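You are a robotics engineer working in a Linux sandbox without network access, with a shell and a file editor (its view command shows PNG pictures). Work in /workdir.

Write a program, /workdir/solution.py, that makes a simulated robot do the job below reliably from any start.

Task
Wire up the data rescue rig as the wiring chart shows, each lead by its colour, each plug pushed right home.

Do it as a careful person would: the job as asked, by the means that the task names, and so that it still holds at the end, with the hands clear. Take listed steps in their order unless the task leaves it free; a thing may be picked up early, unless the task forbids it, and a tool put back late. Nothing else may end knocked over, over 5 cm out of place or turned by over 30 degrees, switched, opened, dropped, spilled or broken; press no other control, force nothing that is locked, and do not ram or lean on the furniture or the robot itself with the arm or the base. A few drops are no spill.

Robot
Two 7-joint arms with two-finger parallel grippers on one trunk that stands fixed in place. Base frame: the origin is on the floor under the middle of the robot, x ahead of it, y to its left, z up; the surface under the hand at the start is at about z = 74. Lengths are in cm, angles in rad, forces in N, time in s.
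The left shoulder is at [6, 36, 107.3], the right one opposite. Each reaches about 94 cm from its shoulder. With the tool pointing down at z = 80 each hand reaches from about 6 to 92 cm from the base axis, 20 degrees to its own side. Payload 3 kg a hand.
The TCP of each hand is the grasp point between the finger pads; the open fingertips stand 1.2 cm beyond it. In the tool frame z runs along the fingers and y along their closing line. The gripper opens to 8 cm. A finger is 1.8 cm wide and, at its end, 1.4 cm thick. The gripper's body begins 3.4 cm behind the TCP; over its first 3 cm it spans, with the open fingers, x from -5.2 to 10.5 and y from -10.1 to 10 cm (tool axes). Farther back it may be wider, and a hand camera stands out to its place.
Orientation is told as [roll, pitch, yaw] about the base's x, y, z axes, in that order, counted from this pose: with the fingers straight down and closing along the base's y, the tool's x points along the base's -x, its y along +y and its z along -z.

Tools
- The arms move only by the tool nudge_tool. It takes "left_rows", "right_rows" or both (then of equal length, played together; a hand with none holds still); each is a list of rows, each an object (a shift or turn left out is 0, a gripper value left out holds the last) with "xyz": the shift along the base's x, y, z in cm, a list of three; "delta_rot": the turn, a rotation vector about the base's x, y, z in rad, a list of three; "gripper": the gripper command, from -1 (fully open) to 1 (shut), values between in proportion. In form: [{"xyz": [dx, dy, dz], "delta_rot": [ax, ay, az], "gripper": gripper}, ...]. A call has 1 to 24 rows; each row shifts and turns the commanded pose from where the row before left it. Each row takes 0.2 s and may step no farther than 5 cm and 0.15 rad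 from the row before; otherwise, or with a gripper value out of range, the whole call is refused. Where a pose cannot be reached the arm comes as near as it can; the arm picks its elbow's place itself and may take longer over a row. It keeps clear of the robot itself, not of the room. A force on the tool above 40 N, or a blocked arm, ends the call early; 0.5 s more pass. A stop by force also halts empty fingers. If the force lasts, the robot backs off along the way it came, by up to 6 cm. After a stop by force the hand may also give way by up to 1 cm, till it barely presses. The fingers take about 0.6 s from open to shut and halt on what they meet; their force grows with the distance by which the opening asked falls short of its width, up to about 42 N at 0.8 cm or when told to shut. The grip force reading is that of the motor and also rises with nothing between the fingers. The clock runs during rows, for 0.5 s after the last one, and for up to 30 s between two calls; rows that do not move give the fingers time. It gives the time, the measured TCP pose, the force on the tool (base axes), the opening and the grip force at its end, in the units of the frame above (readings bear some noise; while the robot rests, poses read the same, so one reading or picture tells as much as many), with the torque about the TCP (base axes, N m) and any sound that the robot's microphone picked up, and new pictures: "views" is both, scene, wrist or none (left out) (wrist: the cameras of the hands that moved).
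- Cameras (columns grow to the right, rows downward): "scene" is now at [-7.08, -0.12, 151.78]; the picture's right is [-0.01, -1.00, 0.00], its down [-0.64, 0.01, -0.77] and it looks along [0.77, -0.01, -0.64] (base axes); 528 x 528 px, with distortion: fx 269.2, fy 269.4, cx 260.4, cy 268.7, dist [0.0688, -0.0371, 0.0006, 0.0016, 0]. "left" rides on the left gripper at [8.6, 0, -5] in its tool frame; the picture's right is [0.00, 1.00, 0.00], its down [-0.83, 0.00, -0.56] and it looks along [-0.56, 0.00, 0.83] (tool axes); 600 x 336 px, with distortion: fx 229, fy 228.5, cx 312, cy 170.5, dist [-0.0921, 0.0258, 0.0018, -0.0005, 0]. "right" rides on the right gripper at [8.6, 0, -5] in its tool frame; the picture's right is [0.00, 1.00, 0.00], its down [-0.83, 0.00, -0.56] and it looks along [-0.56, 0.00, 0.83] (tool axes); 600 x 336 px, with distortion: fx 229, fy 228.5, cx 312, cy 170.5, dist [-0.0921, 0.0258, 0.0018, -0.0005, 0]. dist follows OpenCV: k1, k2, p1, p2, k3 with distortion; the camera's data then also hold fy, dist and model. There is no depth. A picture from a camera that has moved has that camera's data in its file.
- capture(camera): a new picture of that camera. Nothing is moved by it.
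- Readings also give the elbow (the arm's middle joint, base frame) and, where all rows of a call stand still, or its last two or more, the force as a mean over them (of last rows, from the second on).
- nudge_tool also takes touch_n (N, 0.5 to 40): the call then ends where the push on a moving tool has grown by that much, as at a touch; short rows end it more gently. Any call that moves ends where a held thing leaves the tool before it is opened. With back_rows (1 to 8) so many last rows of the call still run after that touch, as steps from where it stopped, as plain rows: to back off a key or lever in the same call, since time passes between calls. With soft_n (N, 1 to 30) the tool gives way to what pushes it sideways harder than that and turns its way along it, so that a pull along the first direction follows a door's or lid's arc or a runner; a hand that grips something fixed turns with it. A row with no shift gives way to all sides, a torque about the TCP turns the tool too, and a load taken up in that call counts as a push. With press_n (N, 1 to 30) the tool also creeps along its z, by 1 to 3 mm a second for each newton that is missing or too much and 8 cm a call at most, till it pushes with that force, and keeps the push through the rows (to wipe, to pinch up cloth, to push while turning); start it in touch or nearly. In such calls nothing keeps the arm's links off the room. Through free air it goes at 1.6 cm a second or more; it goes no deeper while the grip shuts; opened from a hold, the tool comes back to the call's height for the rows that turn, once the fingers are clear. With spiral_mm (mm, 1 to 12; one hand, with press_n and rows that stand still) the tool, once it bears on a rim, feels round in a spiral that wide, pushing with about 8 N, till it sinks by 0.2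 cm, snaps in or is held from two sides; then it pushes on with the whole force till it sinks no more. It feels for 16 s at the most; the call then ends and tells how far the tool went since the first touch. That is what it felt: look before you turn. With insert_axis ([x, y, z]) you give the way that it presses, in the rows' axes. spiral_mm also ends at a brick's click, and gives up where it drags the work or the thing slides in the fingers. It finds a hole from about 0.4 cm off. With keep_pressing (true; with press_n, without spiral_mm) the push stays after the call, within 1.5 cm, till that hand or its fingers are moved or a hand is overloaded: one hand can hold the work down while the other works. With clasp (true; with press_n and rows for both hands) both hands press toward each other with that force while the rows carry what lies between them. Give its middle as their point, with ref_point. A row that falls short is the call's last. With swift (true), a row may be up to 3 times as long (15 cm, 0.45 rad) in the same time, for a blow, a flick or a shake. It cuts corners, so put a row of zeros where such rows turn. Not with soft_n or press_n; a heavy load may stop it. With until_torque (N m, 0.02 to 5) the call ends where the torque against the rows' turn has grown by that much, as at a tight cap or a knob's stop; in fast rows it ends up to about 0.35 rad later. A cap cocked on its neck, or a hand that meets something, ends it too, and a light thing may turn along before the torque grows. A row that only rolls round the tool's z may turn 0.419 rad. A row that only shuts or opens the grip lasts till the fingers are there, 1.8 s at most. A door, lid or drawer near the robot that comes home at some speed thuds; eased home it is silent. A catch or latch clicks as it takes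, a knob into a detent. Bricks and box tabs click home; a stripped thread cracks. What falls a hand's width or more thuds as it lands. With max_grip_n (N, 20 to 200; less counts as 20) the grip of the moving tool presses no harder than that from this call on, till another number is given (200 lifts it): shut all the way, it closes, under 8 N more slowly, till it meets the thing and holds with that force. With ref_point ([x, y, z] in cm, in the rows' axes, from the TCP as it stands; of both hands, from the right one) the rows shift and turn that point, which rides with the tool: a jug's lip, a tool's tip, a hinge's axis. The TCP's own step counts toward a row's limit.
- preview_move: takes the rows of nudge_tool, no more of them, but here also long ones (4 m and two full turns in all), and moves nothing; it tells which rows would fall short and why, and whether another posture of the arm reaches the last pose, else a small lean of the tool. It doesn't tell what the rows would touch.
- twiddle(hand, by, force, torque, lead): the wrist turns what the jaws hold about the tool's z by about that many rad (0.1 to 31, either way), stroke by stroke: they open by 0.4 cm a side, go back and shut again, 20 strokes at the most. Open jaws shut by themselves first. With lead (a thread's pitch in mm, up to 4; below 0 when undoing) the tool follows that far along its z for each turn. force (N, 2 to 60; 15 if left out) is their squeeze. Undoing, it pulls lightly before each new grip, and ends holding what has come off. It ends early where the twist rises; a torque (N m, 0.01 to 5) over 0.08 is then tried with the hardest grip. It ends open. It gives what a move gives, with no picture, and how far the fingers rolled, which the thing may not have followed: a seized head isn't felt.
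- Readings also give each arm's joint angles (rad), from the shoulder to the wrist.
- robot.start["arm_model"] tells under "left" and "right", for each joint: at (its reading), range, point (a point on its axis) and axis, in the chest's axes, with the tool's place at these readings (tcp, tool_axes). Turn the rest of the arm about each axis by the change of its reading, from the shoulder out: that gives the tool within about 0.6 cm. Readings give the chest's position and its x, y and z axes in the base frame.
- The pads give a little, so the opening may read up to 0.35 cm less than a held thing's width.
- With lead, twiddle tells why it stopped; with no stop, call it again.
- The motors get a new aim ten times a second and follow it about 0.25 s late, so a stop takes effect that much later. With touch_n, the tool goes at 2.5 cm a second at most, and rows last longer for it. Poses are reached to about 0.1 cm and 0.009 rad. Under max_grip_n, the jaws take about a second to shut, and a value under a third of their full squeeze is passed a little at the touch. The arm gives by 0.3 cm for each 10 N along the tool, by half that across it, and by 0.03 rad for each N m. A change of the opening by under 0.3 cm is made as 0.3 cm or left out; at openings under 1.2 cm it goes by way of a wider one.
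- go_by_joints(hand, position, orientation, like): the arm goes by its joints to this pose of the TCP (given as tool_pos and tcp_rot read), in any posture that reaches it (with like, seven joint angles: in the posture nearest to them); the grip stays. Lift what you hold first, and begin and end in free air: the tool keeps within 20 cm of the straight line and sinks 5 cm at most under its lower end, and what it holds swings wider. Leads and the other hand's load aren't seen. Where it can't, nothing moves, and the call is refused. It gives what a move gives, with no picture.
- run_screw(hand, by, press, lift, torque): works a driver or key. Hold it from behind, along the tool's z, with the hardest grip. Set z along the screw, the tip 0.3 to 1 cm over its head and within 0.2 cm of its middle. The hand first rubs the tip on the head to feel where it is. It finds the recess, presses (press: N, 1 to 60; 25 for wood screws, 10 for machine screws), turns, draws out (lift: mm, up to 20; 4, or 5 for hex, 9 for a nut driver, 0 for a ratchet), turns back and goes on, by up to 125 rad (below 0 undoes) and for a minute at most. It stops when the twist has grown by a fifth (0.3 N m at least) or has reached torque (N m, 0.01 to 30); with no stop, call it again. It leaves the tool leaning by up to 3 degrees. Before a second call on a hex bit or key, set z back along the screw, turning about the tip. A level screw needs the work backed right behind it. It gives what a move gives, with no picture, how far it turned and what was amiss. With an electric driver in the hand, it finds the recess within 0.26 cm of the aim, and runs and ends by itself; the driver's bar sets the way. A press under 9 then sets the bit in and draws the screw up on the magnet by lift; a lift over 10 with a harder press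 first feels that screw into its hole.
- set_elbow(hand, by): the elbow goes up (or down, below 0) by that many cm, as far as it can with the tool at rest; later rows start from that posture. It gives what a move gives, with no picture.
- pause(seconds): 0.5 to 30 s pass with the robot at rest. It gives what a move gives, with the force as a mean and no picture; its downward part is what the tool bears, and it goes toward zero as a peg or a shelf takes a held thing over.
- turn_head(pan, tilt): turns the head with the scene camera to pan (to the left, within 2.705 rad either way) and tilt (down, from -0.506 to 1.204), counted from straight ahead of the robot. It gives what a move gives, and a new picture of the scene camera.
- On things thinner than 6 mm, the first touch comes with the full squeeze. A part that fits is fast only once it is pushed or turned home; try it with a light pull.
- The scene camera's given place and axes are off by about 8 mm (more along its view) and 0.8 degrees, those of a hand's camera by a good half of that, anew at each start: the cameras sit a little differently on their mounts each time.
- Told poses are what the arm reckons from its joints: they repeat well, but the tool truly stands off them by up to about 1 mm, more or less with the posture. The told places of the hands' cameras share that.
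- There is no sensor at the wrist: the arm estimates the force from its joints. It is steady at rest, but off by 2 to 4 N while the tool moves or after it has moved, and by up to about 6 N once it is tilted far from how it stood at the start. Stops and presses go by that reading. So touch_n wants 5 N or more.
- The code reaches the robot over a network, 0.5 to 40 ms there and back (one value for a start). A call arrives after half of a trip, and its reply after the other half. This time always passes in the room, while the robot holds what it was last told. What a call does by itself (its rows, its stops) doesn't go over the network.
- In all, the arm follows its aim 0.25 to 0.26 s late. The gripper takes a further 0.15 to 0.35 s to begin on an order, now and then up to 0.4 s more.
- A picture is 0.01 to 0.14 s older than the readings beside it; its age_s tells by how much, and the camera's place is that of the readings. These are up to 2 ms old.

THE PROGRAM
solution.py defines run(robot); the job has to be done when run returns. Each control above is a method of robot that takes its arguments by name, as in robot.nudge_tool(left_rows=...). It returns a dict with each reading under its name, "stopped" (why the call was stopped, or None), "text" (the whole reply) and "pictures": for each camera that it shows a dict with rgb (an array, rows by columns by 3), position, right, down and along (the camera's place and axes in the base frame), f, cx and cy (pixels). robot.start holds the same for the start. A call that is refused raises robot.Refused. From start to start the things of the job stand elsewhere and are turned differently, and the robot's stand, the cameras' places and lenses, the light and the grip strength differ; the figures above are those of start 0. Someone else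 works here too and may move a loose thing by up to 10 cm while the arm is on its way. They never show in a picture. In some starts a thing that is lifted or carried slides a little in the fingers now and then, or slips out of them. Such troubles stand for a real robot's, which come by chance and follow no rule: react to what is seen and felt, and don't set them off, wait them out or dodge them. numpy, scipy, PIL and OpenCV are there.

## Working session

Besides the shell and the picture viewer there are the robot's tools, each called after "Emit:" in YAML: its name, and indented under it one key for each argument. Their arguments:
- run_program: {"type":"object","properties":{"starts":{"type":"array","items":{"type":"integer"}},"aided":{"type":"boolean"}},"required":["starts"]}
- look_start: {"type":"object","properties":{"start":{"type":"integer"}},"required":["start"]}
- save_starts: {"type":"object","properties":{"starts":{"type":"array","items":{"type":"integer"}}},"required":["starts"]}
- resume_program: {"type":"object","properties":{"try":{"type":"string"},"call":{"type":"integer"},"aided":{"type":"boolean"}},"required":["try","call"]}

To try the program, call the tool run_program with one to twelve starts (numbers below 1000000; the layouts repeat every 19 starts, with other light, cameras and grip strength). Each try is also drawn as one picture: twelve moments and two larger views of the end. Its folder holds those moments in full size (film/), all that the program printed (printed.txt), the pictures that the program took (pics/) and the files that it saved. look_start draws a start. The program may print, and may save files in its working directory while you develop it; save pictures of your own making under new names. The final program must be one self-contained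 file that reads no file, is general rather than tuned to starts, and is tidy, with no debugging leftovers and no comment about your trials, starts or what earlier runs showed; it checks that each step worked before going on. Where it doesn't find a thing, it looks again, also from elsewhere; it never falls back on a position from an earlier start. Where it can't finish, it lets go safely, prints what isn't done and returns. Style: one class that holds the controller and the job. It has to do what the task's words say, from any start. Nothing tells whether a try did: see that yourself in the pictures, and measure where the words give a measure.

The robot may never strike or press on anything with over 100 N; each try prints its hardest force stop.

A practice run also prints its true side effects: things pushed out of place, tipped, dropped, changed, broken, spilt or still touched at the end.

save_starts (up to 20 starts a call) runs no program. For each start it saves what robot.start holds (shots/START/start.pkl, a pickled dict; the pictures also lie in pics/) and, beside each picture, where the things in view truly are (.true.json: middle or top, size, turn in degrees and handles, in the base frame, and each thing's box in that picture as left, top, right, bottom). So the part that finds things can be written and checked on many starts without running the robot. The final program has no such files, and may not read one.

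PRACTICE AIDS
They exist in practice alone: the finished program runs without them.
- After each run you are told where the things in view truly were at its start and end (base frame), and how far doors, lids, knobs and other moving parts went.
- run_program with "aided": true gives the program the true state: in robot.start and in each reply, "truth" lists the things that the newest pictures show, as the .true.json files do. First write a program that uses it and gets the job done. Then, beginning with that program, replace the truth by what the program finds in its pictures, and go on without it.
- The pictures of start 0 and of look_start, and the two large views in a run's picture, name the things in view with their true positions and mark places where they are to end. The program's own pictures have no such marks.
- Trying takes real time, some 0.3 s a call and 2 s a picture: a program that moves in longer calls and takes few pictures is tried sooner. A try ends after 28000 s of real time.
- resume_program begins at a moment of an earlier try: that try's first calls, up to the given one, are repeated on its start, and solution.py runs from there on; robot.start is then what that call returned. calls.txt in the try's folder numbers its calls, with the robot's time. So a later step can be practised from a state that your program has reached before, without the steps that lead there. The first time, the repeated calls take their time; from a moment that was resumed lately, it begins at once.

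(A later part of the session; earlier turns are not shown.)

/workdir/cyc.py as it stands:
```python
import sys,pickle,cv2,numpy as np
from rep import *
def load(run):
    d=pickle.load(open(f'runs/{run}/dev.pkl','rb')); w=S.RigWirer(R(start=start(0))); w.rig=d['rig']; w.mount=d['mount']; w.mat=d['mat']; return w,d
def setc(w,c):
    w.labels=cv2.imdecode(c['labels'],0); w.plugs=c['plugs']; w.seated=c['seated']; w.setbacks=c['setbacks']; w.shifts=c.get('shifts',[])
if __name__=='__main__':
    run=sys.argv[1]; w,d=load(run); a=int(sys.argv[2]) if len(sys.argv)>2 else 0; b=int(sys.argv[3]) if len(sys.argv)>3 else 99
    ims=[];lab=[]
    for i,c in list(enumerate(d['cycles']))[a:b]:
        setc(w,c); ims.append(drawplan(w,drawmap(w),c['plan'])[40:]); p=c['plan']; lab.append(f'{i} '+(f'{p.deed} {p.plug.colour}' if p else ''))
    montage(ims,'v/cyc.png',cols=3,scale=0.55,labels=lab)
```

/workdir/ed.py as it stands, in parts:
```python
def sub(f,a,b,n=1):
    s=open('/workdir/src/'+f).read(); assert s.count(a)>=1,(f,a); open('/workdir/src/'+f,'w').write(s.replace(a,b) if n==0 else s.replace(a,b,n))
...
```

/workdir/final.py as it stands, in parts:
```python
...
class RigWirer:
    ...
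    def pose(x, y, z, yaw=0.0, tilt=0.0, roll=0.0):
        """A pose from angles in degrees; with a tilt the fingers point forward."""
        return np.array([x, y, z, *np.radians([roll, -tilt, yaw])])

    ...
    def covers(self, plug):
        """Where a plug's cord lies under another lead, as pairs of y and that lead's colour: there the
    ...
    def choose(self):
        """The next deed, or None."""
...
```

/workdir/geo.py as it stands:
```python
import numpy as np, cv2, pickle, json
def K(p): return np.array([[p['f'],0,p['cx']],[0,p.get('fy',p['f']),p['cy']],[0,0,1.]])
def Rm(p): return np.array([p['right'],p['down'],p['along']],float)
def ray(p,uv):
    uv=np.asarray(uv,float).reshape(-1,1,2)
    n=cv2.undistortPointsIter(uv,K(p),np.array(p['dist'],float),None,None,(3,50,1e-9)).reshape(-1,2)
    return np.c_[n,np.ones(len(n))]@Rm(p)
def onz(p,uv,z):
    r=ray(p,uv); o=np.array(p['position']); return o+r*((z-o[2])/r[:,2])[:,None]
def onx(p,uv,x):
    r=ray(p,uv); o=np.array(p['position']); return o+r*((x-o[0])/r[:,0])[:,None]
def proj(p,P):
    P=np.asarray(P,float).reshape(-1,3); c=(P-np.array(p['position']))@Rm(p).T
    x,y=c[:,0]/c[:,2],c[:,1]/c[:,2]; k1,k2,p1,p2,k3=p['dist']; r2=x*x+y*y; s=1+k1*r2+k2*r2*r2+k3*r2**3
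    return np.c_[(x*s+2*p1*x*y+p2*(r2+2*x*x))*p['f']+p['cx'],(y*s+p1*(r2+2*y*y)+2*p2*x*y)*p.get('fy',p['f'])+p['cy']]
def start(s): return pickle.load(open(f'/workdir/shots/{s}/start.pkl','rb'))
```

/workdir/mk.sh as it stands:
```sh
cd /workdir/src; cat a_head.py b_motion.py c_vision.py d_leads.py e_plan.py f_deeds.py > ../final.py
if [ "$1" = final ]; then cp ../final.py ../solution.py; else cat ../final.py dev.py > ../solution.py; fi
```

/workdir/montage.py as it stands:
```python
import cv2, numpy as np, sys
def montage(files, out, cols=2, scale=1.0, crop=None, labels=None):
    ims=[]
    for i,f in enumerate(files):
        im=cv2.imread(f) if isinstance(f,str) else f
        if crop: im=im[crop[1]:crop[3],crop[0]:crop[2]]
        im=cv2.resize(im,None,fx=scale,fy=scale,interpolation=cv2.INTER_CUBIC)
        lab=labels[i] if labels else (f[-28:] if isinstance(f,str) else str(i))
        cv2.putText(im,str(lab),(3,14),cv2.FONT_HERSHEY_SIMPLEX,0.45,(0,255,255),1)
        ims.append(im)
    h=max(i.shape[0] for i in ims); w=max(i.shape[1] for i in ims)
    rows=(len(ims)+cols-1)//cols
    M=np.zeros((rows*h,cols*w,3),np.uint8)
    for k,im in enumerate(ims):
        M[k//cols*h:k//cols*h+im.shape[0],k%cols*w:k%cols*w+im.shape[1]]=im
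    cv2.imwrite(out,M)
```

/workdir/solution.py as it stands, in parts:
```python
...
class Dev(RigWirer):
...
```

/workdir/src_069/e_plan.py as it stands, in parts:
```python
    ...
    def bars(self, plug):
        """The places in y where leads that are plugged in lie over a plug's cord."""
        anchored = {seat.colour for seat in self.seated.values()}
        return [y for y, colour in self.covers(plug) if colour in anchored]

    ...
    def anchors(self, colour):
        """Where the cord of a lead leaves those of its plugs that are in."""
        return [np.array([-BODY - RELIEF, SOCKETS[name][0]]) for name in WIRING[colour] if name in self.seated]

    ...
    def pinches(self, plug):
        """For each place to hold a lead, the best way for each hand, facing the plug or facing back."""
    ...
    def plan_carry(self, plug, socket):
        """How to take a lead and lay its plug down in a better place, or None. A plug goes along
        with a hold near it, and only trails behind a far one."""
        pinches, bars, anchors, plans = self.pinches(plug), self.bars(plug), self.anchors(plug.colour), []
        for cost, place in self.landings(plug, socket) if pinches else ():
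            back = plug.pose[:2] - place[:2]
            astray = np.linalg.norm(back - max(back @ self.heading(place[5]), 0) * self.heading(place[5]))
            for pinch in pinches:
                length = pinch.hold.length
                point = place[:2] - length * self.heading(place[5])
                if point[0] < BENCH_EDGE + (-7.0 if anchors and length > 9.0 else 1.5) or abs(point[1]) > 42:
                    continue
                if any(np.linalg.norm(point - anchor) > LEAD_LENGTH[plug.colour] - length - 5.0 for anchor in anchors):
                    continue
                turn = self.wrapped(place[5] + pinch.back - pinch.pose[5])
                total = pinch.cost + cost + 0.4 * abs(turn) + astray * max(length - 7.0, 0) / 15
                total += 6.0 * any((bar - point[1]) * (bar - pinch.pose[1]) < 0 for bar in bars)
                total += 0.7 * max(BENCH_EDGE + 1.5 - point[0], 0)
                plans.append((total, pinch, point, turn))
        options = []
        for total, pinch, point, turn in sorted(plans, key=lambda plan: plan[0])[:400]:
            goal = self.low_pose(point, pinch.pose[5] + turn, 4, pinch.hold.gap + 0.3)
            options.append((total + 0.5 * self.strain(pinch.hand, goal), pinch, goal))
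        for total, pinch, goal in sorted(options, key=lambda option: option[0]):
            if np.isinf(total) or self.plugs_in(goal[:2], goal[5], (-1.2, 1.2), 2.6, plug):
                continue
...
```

```bash
cd /workdir && bash mk.sh && cat >> solution.py <<'E'
_st=Dev.step
Dev.step=lambda s: s.cyc<3 and _st(s)
E
grep -n "^CYCLE 2[3-7]" -A2 runs/052_start1011/log.txt | cut -c1-330
```

```text
428:CYCLE 23 t 874.5 pic 121 cpu 0.5 seats r-0.14 y0.04 b-0.06 r0.03 g-0.01 g-0.06
429-  plugs [('b', -14.0, 7.0, 18.1, 0.0, 0.1)]
430-  PLAN carry yellow [ -23.24   17.91    0.6     0.      0.   -132.83] cost 24.8 {'hand': 'left', 'pose': array([ -20.54,   20.09,    1.31,    0.  ,   -4.  , -148.  ]), 'opening': 1.5, 'width': 0.4, 'path': array([-16.69,  20.7 ,   1.61,   0.  ,  -4.  , -91.67])}
--
437:CYCLE 24 t 896.8 pic 125 cpu 0.5 seats r-0.13 y0.05 b-0.06 r0.03 g0.00 g-0.06
438-  plugs [('b', -14.0, 7.0, 17.7, 0.0, 0.1)]
439-  PLAN carry yellow [ -23.32   17.76    0.6     0.      0.   -145.67] cost 26.2 {'hand': 'left', 'pose': array([-11.82,  21.2 ,   1.31,   0.  ,  -4.  ,  25.  ]), 'opening': np.float64(2.0530694955377387), 'width': 0.4, 'path': array([-10.06,  34.88,   1.61,   0.  ,  -4.  ,  52.25])}
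--
455:CYCLE 25 t 929.4 pic 129 cpu 0.4 seats r-0.10 b-0.11 r0.05 g-0.01 g-0.10
456-  plugs [('y', -3.2, 24.5, 4.1, 0.0, 0.15), ('b', -14.0, 7.0, 17.8, 0.0, 0.11)]
457-  PLAN carry yellow [ -23.47   17.75    0.6     0.      0.   -116.72] cost 18.3 {'hand': 'left', 'pose': array([-12.85,  23.11,   1.31,   0.  ,  -4.  ,  11.12]), 'opening': 1.5, 'width': 0.4, 'path': array([-6.51, 21.54,  1.61,  0.  , -4.  , 12.61])}
--
466:CYCLE 26 t 958.8 pic 134 cpu 0.5 seats r0.04 b-0.09 r0.01 g0.02 g-0.09
467-  plugs [('y', 5.8, 41.2, 3.9, 0.0, 0.23), ('y', 1.7, 39.9, -158.4, 0.0, 0.22), ('b', -14.0, 7.0, 17.8, 0.0, 0.1)]
468-  PLAN grasp blue [-14.03   6.96   0.5    0.     0.    17.8 ] cost 0.0 {'socket': 'dock DATA', 'hand': 'left', 'gap': 0.15, 'draw': None, 'covered': np.False_}
--
477:CYCLE 27 t 976.9 pic 139 cpu 0.3 seats r-0.13 b-0.08 r0.00 g-0.07 g-0.07
478-  plugs [('y', -13.0, 4.0, -116.2, 0.0, 0.22), ('b', -14.0, 7.0, 17.2, 0.0, 0.1)]
479-  PLAN carry yellow [ -23.44   15.08    0.6     0.      0.   -177.74] cost 15.8 {'hand': 'right', 'pose': array([-20.06,  14.58,   1.31,   0.  ,  -4.  , 149.28]), 'opening': 1.5, 'width': 0.4, 'path': array([-16.69,  11.28,   1.61,   0.  ,  -4.  ,  91.67])}
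```

Emit:
run_program:
  starts: [1092]

```text
start 1092: the program ran to its end; ended at 166 s after 108 calls; force stops 0; side effects: none; picture: runs/083_start1092/film.png
truly, at the start (base frame, cm): red lead middle [50.9, 6.2, 74.5]; red plug middle [57.8, 27.1, 74.6], turned -15.0 degrees; red plug middle [46.3, -15.1, 74.6], turned 180.0 degrees; yellow lead middle [45.3, -1.9, 74.3]; yellow plug middle [46.5, 23.6, 74.6], turned -3.0 degrees; yellow plug middle [44.1, -27.4, 74.6], turned 177.0 degrees; blue lead middle [47.2, -14.4, 74.3]; blue plug middle [37.6, 2.7, 72.3], turned 66.0 degrees; blue plug middle [47.0, -35.5, 74.5], turned 167.0 degrees; green lead middle [58.8, -16.5, 74.3]; green plug middle [60.6, 5.7, 74.6], turned -5.0 degrees; green plug middle [57.0, -38.6, 74.6], turned 175.0 degrees; cleaning pen middle [59.9, 39.7, 80.3], turned -90.0 degrees; screen cleaner middle [53.3, 39.7, 79.6], turned -90.0 degrees; soft brush middle [50.0, 46.3, 79.9], turned -90.0 degrees; swab tube middle [56.6, 46.3, 79.7], turned -90.0 degrees
truly, at the end (base frame, cm): red lead middle [54.4, 5.4, 74.3]; red plug middle [57.8, 27.1, 74.6], turned -14.0 degrees; red plug middle [52.1, -16.5, 74.6], turned 179.0 degrees; yellow lead middle [50.2, 0.1, 75.5]; yellow plug middle [62.2, 12.7, 77.2], turned -90.0 degrees; yellow plug middle [62.2, -12.8, 77.2], turned -90.0 degrees; blue lead middle [55.5, -15.2, 75.8]; blue plug middle [51.6, -10.2, 75.7], turned 120.0 degrees; blue plug middle [48.9, -33.4, 74.8], turned 86.0 degrees; green lead middle [58.8, -16.5, 74.3]; green plug middle [60.6, 5.7, 74.6], turned -5.0 degrees; green plug middle [57.0, -38.6, 74.6], turned 175.0 degrees; soft brush middle [50.0, 46.3, 79.9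], turned -90.0 degrees; swab tube middle [56.6, 46.3, 79.7], turned -90.0 degrees; screen cleaner middle [53.3, 39.7, 79.6], turned -90.0 degrees; lithium cell middle [56.5, -64.7, 75.3], turned -90.0 degrees
Not done: red into supply 12 V, red into dock 12 V, yellow into cloner 19 V, blue into dock DATA, blue into cloner SOURCE, green into cloner LAN, green into store LAN
 0:c-bD0.12 1:g-y. 2:g-y.
```

```bash
cd /workdir && head -50 runs/083_start1092/log.txt | cut -c1-260; cat last.py; ls runs/083_start1092/pics | head -60
```

```text
CYCLE 0 t 18.8 pic 10 cpu 0.7 seats 
  plugs [('r', -5.8, 37.0, 76.4, 0.0, 0.13), ('r', -17.3, -5.1, -91.0, 0.0, 0.11), ('y', -17.1, 33.6, 87.5, 0.0, 0.16), ('y', -19.4, -17.4, -93.0, 0.0, 0.12), ('b', -16.6, -25.5, -103.8, 0.0, 0.11), ('g', -2.9, 15.4, 84.4, 0.0, 0.14), ('g', -6.5, -28.4, -94.7,
  PLAN carry blue [-25.37  12.87   0.6    0.     0.   132.08] cost 5.8 {'hand': 'right', 'pose': array([-22.03,   9.86,   1.31,   0.  ,  -4.  , 131.48]), 'opening': 1.5, 'width': 0.4, 'path': array([-13.85,   0.08,   1.61,   0.  ,  -4.  ,  85.84])}
     23.9 left [-26.57  66.9   30.02  -0.17  -0.23  -0.07] lag [ 0.04 -0.05 -0.02] F [-0.  0. -2.] 8.01 [-0.1 -0.6 -0.5  2.6 -0.3  1.  -0.3]  
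     28.5 right [-22.09   9.83  10.02  -0.11  -3.78 131.31] lag [ 0.06  0.03 -0.02] F [-2. -0. -2.] 1.53 [ 0.4  0.3  0.3  2.4 -0.1  0.5 -1.5]  
     29.8 right [-22.1    9.8    3.96  -0.11  -3.78 131.25] lag [ 0.07  0.06 -0.05] F [-2. -1. -1.] 1.53 [ 0.5  0.5  0.3  2.4 -0.2  0.3 -1.4]  
     32.4 right [-21.96   9.78   1.35  -0.11  -3.78 131.25] lag [-0.01  0.13 -0.09] F [ 0.  1. -1.] 1.53 [ 0.5  0.5  0.2  2.3 -0.2  0.3 -1.4]  
     grip right 0.3 28.3  
     42.5 right [-13.86  -0.05   1.72   0.17  -4.18  85.93] lag [ 0.01  0.13 -0.11] F [-1. -2. -1.] 0.3 [ 0.4  0.5  0.1  2.3  0.   0.2 -1. ]  
     grip right 1.8 0.1  
     46.3 right [-16.11   2.65   3.43   0.17  -4.13  85.93] lag [ 0.02  0.12 -0.02] F [-1. -1. -1.] 1.8 [ 0.5  0.5  0.1  2.4  0.   0.3 -0.9]  
     47.8 right [-16.06   2.65  16.05   0.17  -4.13  85.93] lag [-0.03  0.12 -0.05] F [ 0. -1. -1.] 1.8 [ 0.5  0.1  0.1  2.4  0.1  0.6 -1. ]  
     49.8 right [-16.06   2.66  16.04   0.17  -4.13  85.93] lag [-0.03  0.11 -0.04] F [-0. -0. -1.] 8.01 [ 0.5  0.1  0.1  2.4  0.1  0.6 -1. ]  
   draped 14 [0.   0.12] 8.01
     50.6 left [-26.59  66.91  30.01   0.     0.    -0.07] lag [ 0.06 -0.06 -0.01] F [ 1. -1. -1.] 8.01 [-0.1 -0.6 -0.5  2.6 -0.3  1.  -0.3]  
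     53.9 right [-11.01   2.67  10.61   0.29   0.     0.16] lag [ 0.01  0.1  -0.11] F [-0. -2. -2.] 8.01 [ 0.6  0.4 -0.   2.2  0.   0.5  0.5]  
     56.5 right [-11.06   2.71  10.54 -49.79   0.    -0.07] lag [ 0.06  0.06 -0.04] F [-0. -2. -3.] 8.01 [ 1.   0.7 -0.3  1.8 -0.4  1.4  1. ]  
     59.2 right [-11.05   2.67  16.04   0.     0.23   0.04] lag [ 0.05  0.1  -0.04] F [-2. -2. -1.] 8.01 [ 0.7  0.2 -0.2  2.2  0.1  0.7  0.5]  
     60.6 right [-11.04   2.64  16.03  -0.11   0.23   0.04] lag [ 0.04  0.13 -0.03] F [-2. -2. -2.] 8.01 [ 0.7  0.3 -0.2  2.2  0.1  0.7  0.5]  
   draped 15 [0. 0.] 8.01
CYCLE 1 t 65.5 pic 16 cpu 0.5 seats 
  plugs [('r', -11.4, -6.5, -90.4, 0.0, 0.13), ('r', -5.7, 37.0, 76.6, 0.0, 0.12), ('y', -17.1, 33.6, 87.3, 0.0, 0.14), ('y', -19.4, -17.4, -92.9, 0.0, 0.12), ('b', -14.6, -23.4, -118.4, 90.0, 0.13), ('g', -3.0, 15.4, 84.8, 0.0, 0.13), ('g', -6.5, -28.4, -94.5
  PLAN grasp yellow [-17.1   33.55   0.6    0.     0.    87.33] cost 1.0 {'socket': 'supply 19 V', 'hand': 'left', 'gap': 0.15, 'draw': None, 'covered': np.False_}
     69.7 right [-26.52 -47.28  30.06   0.    -0.11   0.16] lag [ 0.07  0.13 -0.06] F [-0. -1. -0.] 8.01 [ 0.  -0.6 -0.6  2.6 -0.4  1.  -0.3]  
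     73.4 left [-17.13  37.05   8.99   0.    10.08  87.13] lag [ 0.19 -0.    0.01] F [ 1. -1. -1.] 2.19 [ 0.4  0.1 -0.2  2.7  0.6  0.4  1.2]  
   fit pic 20 yellow guess [-17.1   33.55   0.6    0.     0.    87.33] -> [-17.1   33.46   0.6    0.     0.    87.57] 0.15
     75.0 left [-17.22  33.08   8.98   0.    -6.19  87.65] lag [0.11 0.03 0.02] F [-0.  0. -1.] 2.19 [ 0.7  0.2 -0.4  2.6 -0.1  0.4  2. ]  
     76.1 left [-17.22  33.15   4.02   0.    -5.9   87.65] lag [ 0.11 -0.04  0.02] F [ 2. -1. -1.] 2.19 [ 0.7  0.3 -0.4  2.6  0.1  0.2  1.8]  
     78.7 left [-17.11  33.06   1.48   0.    -5.9   87.65] lag [ 0.11  0.02 -0.02] F [ 0. -1.  0.] 2.19 [ 0.7  0.4 -0.3  2.6  0.2  0.2  1.8]  
     grip left 1.11 27.6  
   fit pic 21 yellow guess [-17.1   33.46   0.6    0.     0.    87.57] -> [-17.1   33.57   0.6    0.     0.    87.57] 0.09
     91.3 left [-6.79 22.75  4.06 -0.29 -5.79  0.04] lag [ 0.08 -0.05  0.02] F [2. 1. 0.] 1.11 [ 0.5  0.5 -0.1  2.2 -0.   0.3  0.5]  
   fit pic 22 yellow guess [-6.39 22.75  3.18 -0.29  0.11  0.01] -> [-6.39 22.92  3.18 -0.29  0.11  0.01] 0.1
   fit pic 22 yellow guess [-6.39 22.75  3.18 -0.29  0.11  0.01] -> [-6.39 22.92  3.22 -0.29 -0.14  0.01] 0.09
     92.7 left [-4.31 22.57  4.08 -0.29 -5.79  0.04] lag [ 0.1  -0.04 -0.  ] F [-0.  1. -2.] 1.11 [ 0.5  0.6 -0.   2.1 -0.   0.3  0.5]  
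     94.0 left [-3.58 22.59  4.1  -0.29 -5.79  0.04] lag [ 0.08 -0.1  -0.02] F [-2. -0. -2.] 1.11 [ 0.5  0.6 -0.   2.1 -0.   0.3  0.5]  
   start push [-2.7  22.53  4.08 -0.   -5.9   0.  ]
     95.0 left [-3.34 22.56  4.1  -0.29 -5.79  0.04] lag [ 0.09 -0.1  -0.03] F [-2.  0. -2.] 1.11 [ 0.5  0.6 -0.   2.1 -0.   0.3  0.5]  
     95.9 left [-3.16 22.53  4.07 -0.29 -5.79  0.04] lag [ 0.16 -0.07 -0.  ] F [-3.  1. -1.] 1.11 [ 0.5  0.6 -0.   2.1 -0.   0.4  0.4]  
     96.8 left [-2.89 22.48  4.09 -0.29 -5.79  0.04] lag [ 0.14 -0.02 -0.02] F [-1.  1. -3.] 1.11 [ 0.5  0.6 -0.   2.1 -0.   0.4  0.4]  
     97.8 left [-2.65 22.56  4.05 -0.17 -5.67  0.16] lag [ 0.15 -0.1   0.02] F [-4.  0. -3.] 1.11 [ 0.4  0.6 -0.   2.1 -0.   0.4  0.4]  
     98.7 left [-2.46 22.55  4.05 -0.17 -5.67  0.16] lag [ 0.21 -0.09  0.02] F [-7.  2. -1.] 1.11 [ 0.4  0.6 -0.   2.1 -0.   0.4  0.4]  
     99.7 left [-2.34 22.56  4.05 -0.23 -5.61  0.16] lag [ 0.34 -0.1   0.02] F [-8.  3. -0.] 1.11 [ 0.4  0.6 -0.   2.1 -0.   0.4  0.4]  
     100.6 left [-2.22 22.54  4.05 -0.11 -5.5   0.16] lag [ 0.47 -0.08  0.02] F [-12.   3.   0.] 1.11 [ 0.4  0.6 -0.   2.1 -0.   0.4  0.4]  
     101.5 left [-1.83 22.54  4.05 -0.23 -5.61  0.16] lag [ 0.33 -0.08  0.02] F [-10.   2.   0.] 1.11 [ 0.4  0.6 -0.   2.1 -0.   0.4  0.4] snap 
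     102.5 left [-1.76 22.55  4.07 -0.11 -5.5   0.04] lag [ 0.51 -0.09 -0.  ] F [-16.   4.   2.] 1.11 [ 0.4  0.6 -0.   2.1 -0.   0.4  0.4]  
     103.4 left [-1.76 22.55  4.07  0.11 -5.39  0.04] lag [ 0.76 -0.09 -0.  ] F [-25.   5.   5.] 1.11 [ 0.4  0.6 -0.   2.  -0.   0.4  0.4]  
     104.4 left [-1.76 22.55  4.06 -0.11 -5.67 -0.07] lag [ 0.29 -0.09  0.01] F [-10.   2.   0.] 1.11 [ 0.4  0.6 -0.   2.1 -0.   0.4  0.4]  
   push (True, np.float64(0.9458652387778013))
     grip left 2.22 0.0  
import sys,glob
from montage import montage
fs=[]
for a in sys.argv[1:]:
    r,n=a.split(':'); fs+=sorted(glob.glob(f'runs/{r}_*/pics/*.png'))[-int(n):]
montage(fs,'v/a.png',cols=3,scale=0.75)
000_left.json
000_left.png
000_right.json
000_right.png
000_scene.json
000_scene.png
003_left.json
003_left.png
004_right.json
004_right.png
007_left.json
007_left.png
008_right.json
008_right.png
010_left.json
010_left.png
011_right.json
011_right.png
013_left.json
013_left.png
014_right.json
014_right.png
017_left.json
017_left.png
018_right.json
018_right.png
021_left.json
021_left.png
022_right.json
022_right.png
025_left.json
025_left.png
026_right.json
026_right.png
041_right.json
041_right.png
049_right.json
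049_right.png
051_left.json
051_left.png
052_right.json
052_right.png
055_left.json
055_left.png
056_right.json
056_right.png
060_left.json
060_left.png
066_left.json
066_left.png
069_left.json
069_left.png
089_left.json
089_left.png
091_left.json
091_left.png
092_right.json
092_right.png
094_left.json
094_left.png
```

```bash
cd /workdir && python -c "
from montage import montage
d='runs/083_start1092/pics/'
montage([d+f for f in ['041_right.png','049_right.png','051_left.png','052_right.png','055_left.png','056_right.png']],'v/a.png',cols=3,scale=0.85)"
```

```text
(no output)
```

View /workdir/v/a.png

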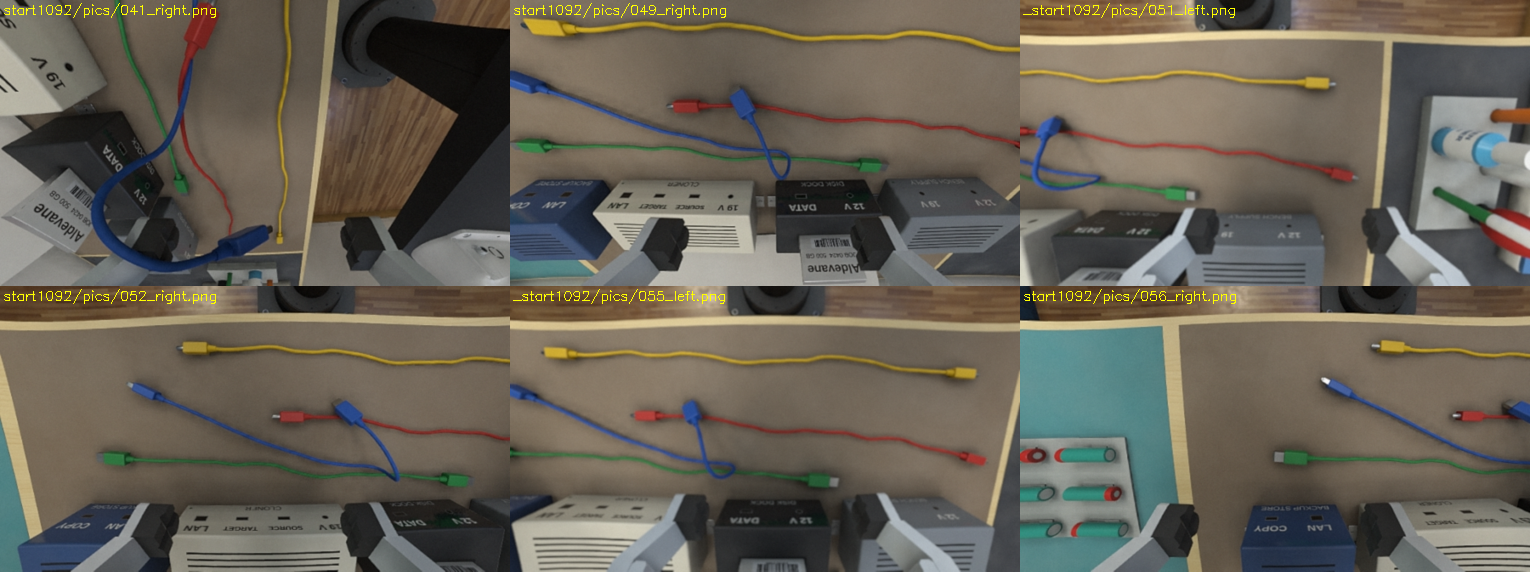

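```bash
cd /workdir && cat ed.py && cat t61.py && cat rep.py
```

```text
def sub(f,a,b,n=1):
    s=open('/workdir/src/'+f).read(); assert s.count(a)>=1,(f,a); open('/workdir/src/'+f,'w').write(s.replace(a,b) if n==0 else s.replace(a,b,n))
def cut(f,a,b,new):
    s=open('/workdir/src/'+f).read(); i=s.index(a); j=s.index(b,i) if b else len(s); open('/workdir/src/'+f,'w').write(s[:i]+new+s[j:])
from cyc import *
import glob,os
for r in sorted(sum([glob.glob(f'runs/{a}_*') for a in sys.argv[1:]],[])):
    run=r[5:]
    if not os.path.exists(r+'/dev.pkl'): continue
    w,d=load(run); story=open(r+'/printed.txt').read().strip().splitlines()[-1].split()
    for i,c in enumerate(d['cycles']):
        p=c['plan']
        if p is None or p.deed!='carry': continue
        setc(w,c); side=w.outward(p.plug); inward=(p.pose[1]-p.path[-1][1])*side
        anch={s.colour for s in w.seated.values()}
        cross={(col[0]+('A' if col in anch else 'l')) for y,col in w.covers(p.plug) if (y-p.path[-1][1])*(y-p.pose[1])<0}
        if inward>6 or cross:
            nxt=[s for s in story if ':' in s and int(s.split(':')[0])>=i and s.split('-')[1][0]==p.plug.colour[0]]
            print(run,int(run.split('start')[1])%19,i,p.plug.colour,'anch' if p.plug.colour in anch else 'free','inward %.0f'%inward,sorted(cross),' '.join(nxt[:4]))
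import glob,json,cv2,numpy as np,os,sys,pickle
from types import SimpleNamespace as R
import final as S
from geo import start
from montage import montage
np.set_printoptions(precision=3,suppress=True,linewidth=170)
def pic(f):
    p=json.load(open(f[:-4]+'.json')); p['rgb']=np.ascontiguousarray(cv2.imread(f)[:,:,::-1]); h='left' if 'left' in os.path.basename(f) else 'right'
    return R(hand=h,picture=p,rgb=p['rgb'],shares=None,file=f)
def pics(run): return [f for f in sorted(glob.glob(f'runs/{run}/pics/*.png'),key=lambda f:int(os.path.basename(f).split('_')[0])) if 'scene' not in f and not os.path.basename(f).startswith('000_')]
def wirer(run):
    w=S.RigWirer(R(start=start(0))); F=pics(run)
    w.rig=w.find_rig([pic(f) for f in F[:2]]); V=[pic(f) for f in F[2:10]]; assert w.fit_rig(V)
    return w,F,V
def view(w,f):
    v=pic(f); return w.place(v,w.rig,w.mount[v.hand])
PAL=np.array([(70,70,70),(0,0,255),(0,220,255),(255,120,0),(0,200,0)],np.uint8)
def px(p): return (int((S.MAP_Y[1]-p[1])/S.MAP_CELL),int((S.MAP_X[1]-p[0])/S.MAP_CELL))
def drawmap(w):
    im=np.ascontiguousarray(PAL[w.labels][::-1,::-1])
    for lo,hi,_,_ in S.DEVICES: cv2.rectangle(im,px((0,lo)),px((9,hi)),(200,200,200))
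    cv2.line(im,px((S.BENCH_EDGE,-50)),px((S.BENCH_EDGE,50)),(150,150,150))
    for p in w.plugs:
        cv2.arrowedLine(im,px(p.pose[:2]),px(p.pose[:2]+3*w.heading(p.pose[5])),(255,255,255),1)
    return im
def outline(w,v,colour,pose,half=4.0,size=300):
    k=w.kind(colour); sg=np.stack(np.meshgrid(*[(-0.5,0.5)]*3),-1).reshape(-1,3)
    c=w.project(v,pose[:3]); sc=v.picture['f']/((pose[:3]-v.origin)@v.axes[2]); z=size/(2*half*sc)
    M=np.array([[z,0,size/2-z*c[0]],[0,z,size/2-z*c[1]]]); im=cv2.warpAffine(np.ascontiguousarray(v.rgb[:,:,::-1]),M,(size,size),flags=cv2.INTER_CUBIC)
    for B in (sg*(S.BODY,k.width,k.height),sg*(S.RELIEF,0.6,0.5)-((S.BODY+S.RELIEF)/2,0,0)):
        q=(w.project(v,pose[:3]+B@w.axes(pose).T)-c)*z+size/2
        cv2.polylines(im,[cv2.convexHull((q*16).astype(np.int32))],True,(255,255,255),1,cv2.LINE_AA,4)
    return im
def drawplan(w,im,p):
    if p is None: return im
    def hand(pose,o,c):
        for sd in(-1,1):
            q=[pose[:2]+a*w.heading(pose[5])+sd*b*w.heading(pose[5]+np.pi/2) for a,b in((-.9,o/2),(.9,o/2),(.9,o/2+1.4),(-.9,o/2+1.4))]
            cv2.polylines(im,[np.array([px(k) for k in q])],True,c,1)
    if p.deed=='grasp': hand(w.grasp_pose(p.plug.pose,0),w.kind(p.plug.colour).width+1,(255,255,255)); cv2.line(im,px(p.point),px((0,S.SOCKETS[p.socket][0])),(160,160,160))
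    if getattr(p,'draw',None) is not None: cv2.arrowedLine(im,px(p.point),px(p.draw),(255,0,255),1)
    if p.deed=='carry': hand(p.pose,p.opening,(255,255,255)); hand(p.path[-1],0.4,(255,0,255))
    if p.deed=='rake': hand(p.pose,0,(255,255,255)); hand(p.end,0,(255,0,255))
    return im
```

```bash
cd /workdir && python - <<'E'
from ed import *
sub('e_plan.py',"""        pinches, bars, anchors, plans = self.pinches(plug), self.bars(plug), self.anchors(plug.colour), []
""","""        pinches, anchors, plans = self.pinches(plug), self.anchors(plug.colour), []
        hooks = self.bars(plug), [y for y, _ in self.covers(plug)]
""")
sub('e_plan.py',"""                total += 6.0 * any((bar - point[1]) * (bar - pinch.pose[1]) < 0 for bar in bars)
""","""                total += 3.0 * sum(any((y - point[1]) * (y - pinch.pose[1]) < 0 for y in kind) for kind in hooks)
""")
E
bash mk.sh; cat cyc.py; ls runs | grep -E "start($(python -c "print('|'.join(str(s) for s in range(9,1200,19)))"))$"
```

```text
import sys,pickle,cv2,numpy as np
from rep import *
def load(run):
    d=pickle.load(open(f'runs/{run}/dev.pkl','rb')); w=S.RigWirer(R(start=start(0))); w.rig=d['rig']; w.mount=d['mount']; w.mat=d['mat']; return w,d
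def setc(w,c):
    w.labels=cv2.imdecode(c['labels'],0); w.plugs=c['plugs']; w.seated=c['seated']; w.setbacks=c['setbacks']; w.shifts=c.get('shifts',[])
if __name__=='__main__':
    run=sys.argv[1]; w,d=load(run); a=int(sys.argv[2]) if len(sys.argv)>2 else 0; b=int(sys.argv[3]) if len(sys.argv)>3 else 99
    ims=[];lab=[]
    for i,c in list(enumerate(d['cycles']))[a:b]:
        setc(w,c); ims.append(drawplan(w,drawmap(w),c['plan'])[40:]); p=c['plan']; lab.append(f'{i} '+(f'{p.deed} {p.plug.colour}' if p else ''))
    montage(ims,'v/cyc.png',cols=3,scale=0.55,labels=lab)
008_start9
009_start9
010_start9
011_start9
013_start28
014_start47
016_start66
017_start66
018_start66
019_start66
020_start66
021_start66
022_start66
023_start66
024_start66
025_start85
031_start85
035_start104
051_start123
055_start1016
068_start1035
074_start1073
075_start1092
076_start1092
077_start1092
078_start1092
079_start1092
080_start1092
081_start1092
082_start1092
083_start1092
```

```bash
cd /workdir && cat > t62.py <<'E'
from cyc import *
import glob,os
def D(p): return np.r_[p[:3],np.degrees(p[3:])].round(1)
for r in sorted(sum([glob.glob(f'runs/{a}_*') for a in sys.argv[1:]],[])):
    run=r[5:]
    if not os.path.exists(r+'/dev.pkl'): continue
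    w,d=load(run)
    for i,c in enumerate(d['cycles']):
        p=c['plan']
        if p is None or p.deed!='carry': continue
        setc(w,c)
        try: q=w.choose()
        except Exception as e: print(run,i,'ERR',e); continue
        same=q is not None and q.deed==p.deed and np.allclose(q.pose,p.pose,atol=0.01) and np.allclose(q.path[-1],p.path[-1],atol=0.01)
        if not same: print(run,int(run.split('start')[1])%19,i,p.plug.colour,D(p.pose),D(p.path[-1]),'%.1f'%p.cost,'->',q and (q.deed,q.plug.colour,'%.1f'%q.cost),q and q.deed=='carry' and (D(q.pose),D(q.path[-1])))
E
python t62.py 083 067 068 066 2>&1 | tail -30
```

```text
067_start1011 4 0 yellow [-17.7  20.8   1.3   0.   -4.    9.2] [-10.   34.6   1.7   0.   -4.  -60.6] 2.1 -> ('carry', 'yellow', '5.1') (array([ -20.7,   20.4,    1.3,    0. ,   -4. , -161. ]), array([-16.7,  20.9,   1.6,   0. ,  -4. , -91.7]))
067_start1011 4 2 yellow [-19.8  18.8   1.3   0.   -4.   38. ] [-11.1  36.6   1.7   0.   -4.  -37.8] 2.5 -> ('carry', 'yellow', '5.5') (array([ -20.6,   18.1,    1.3,    0. ,   -4. , -142. ]), array([-16.7,  18.7,   1.6,   0. ,  -4. , -91.7]))
067_start1011 4 4 yellow [-17.   19.4   1.3   0.   -4.   18.7] [ -9.8  34.2   1.7   0.   -4.  -57.1] 4.0 -> ('carry', 'yellow', '8.0') (array([ -17. ,   19.4,    1.3,    0. ,   -4. , -161.3]), array([-16.6,  22.3,   1.6,   0. ,  -4. , -91.7]))
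068_start1035 9 0 blue [-21.7   9.4   1.3   0.   -4.  136.8] [-13.8   0.9   1.6   0.   -4.   86.7] 5.8 -> ('carry', 'blue', '6.2') (array([-21.7,   9.4,   1.3,   0. ,  -4. , 136.8]), array([-15.6,  10.9,   1.6,   0. ,  -4. ,  91.7]))
083_start1092 9 0 blue [-22.    9.9   1.3   0.   -4.  131.5] [-13.8   0.1   1.6   0.   -4.   85.8] 5.8 -> ('carry', 'blue', '6.2') (array([-22. ,   9.9,   1.3,   0. ,  -4. , 131.5]), array([-15.6,  11.1,   1.6,   0. ,  -4. ,  91.7]))
```

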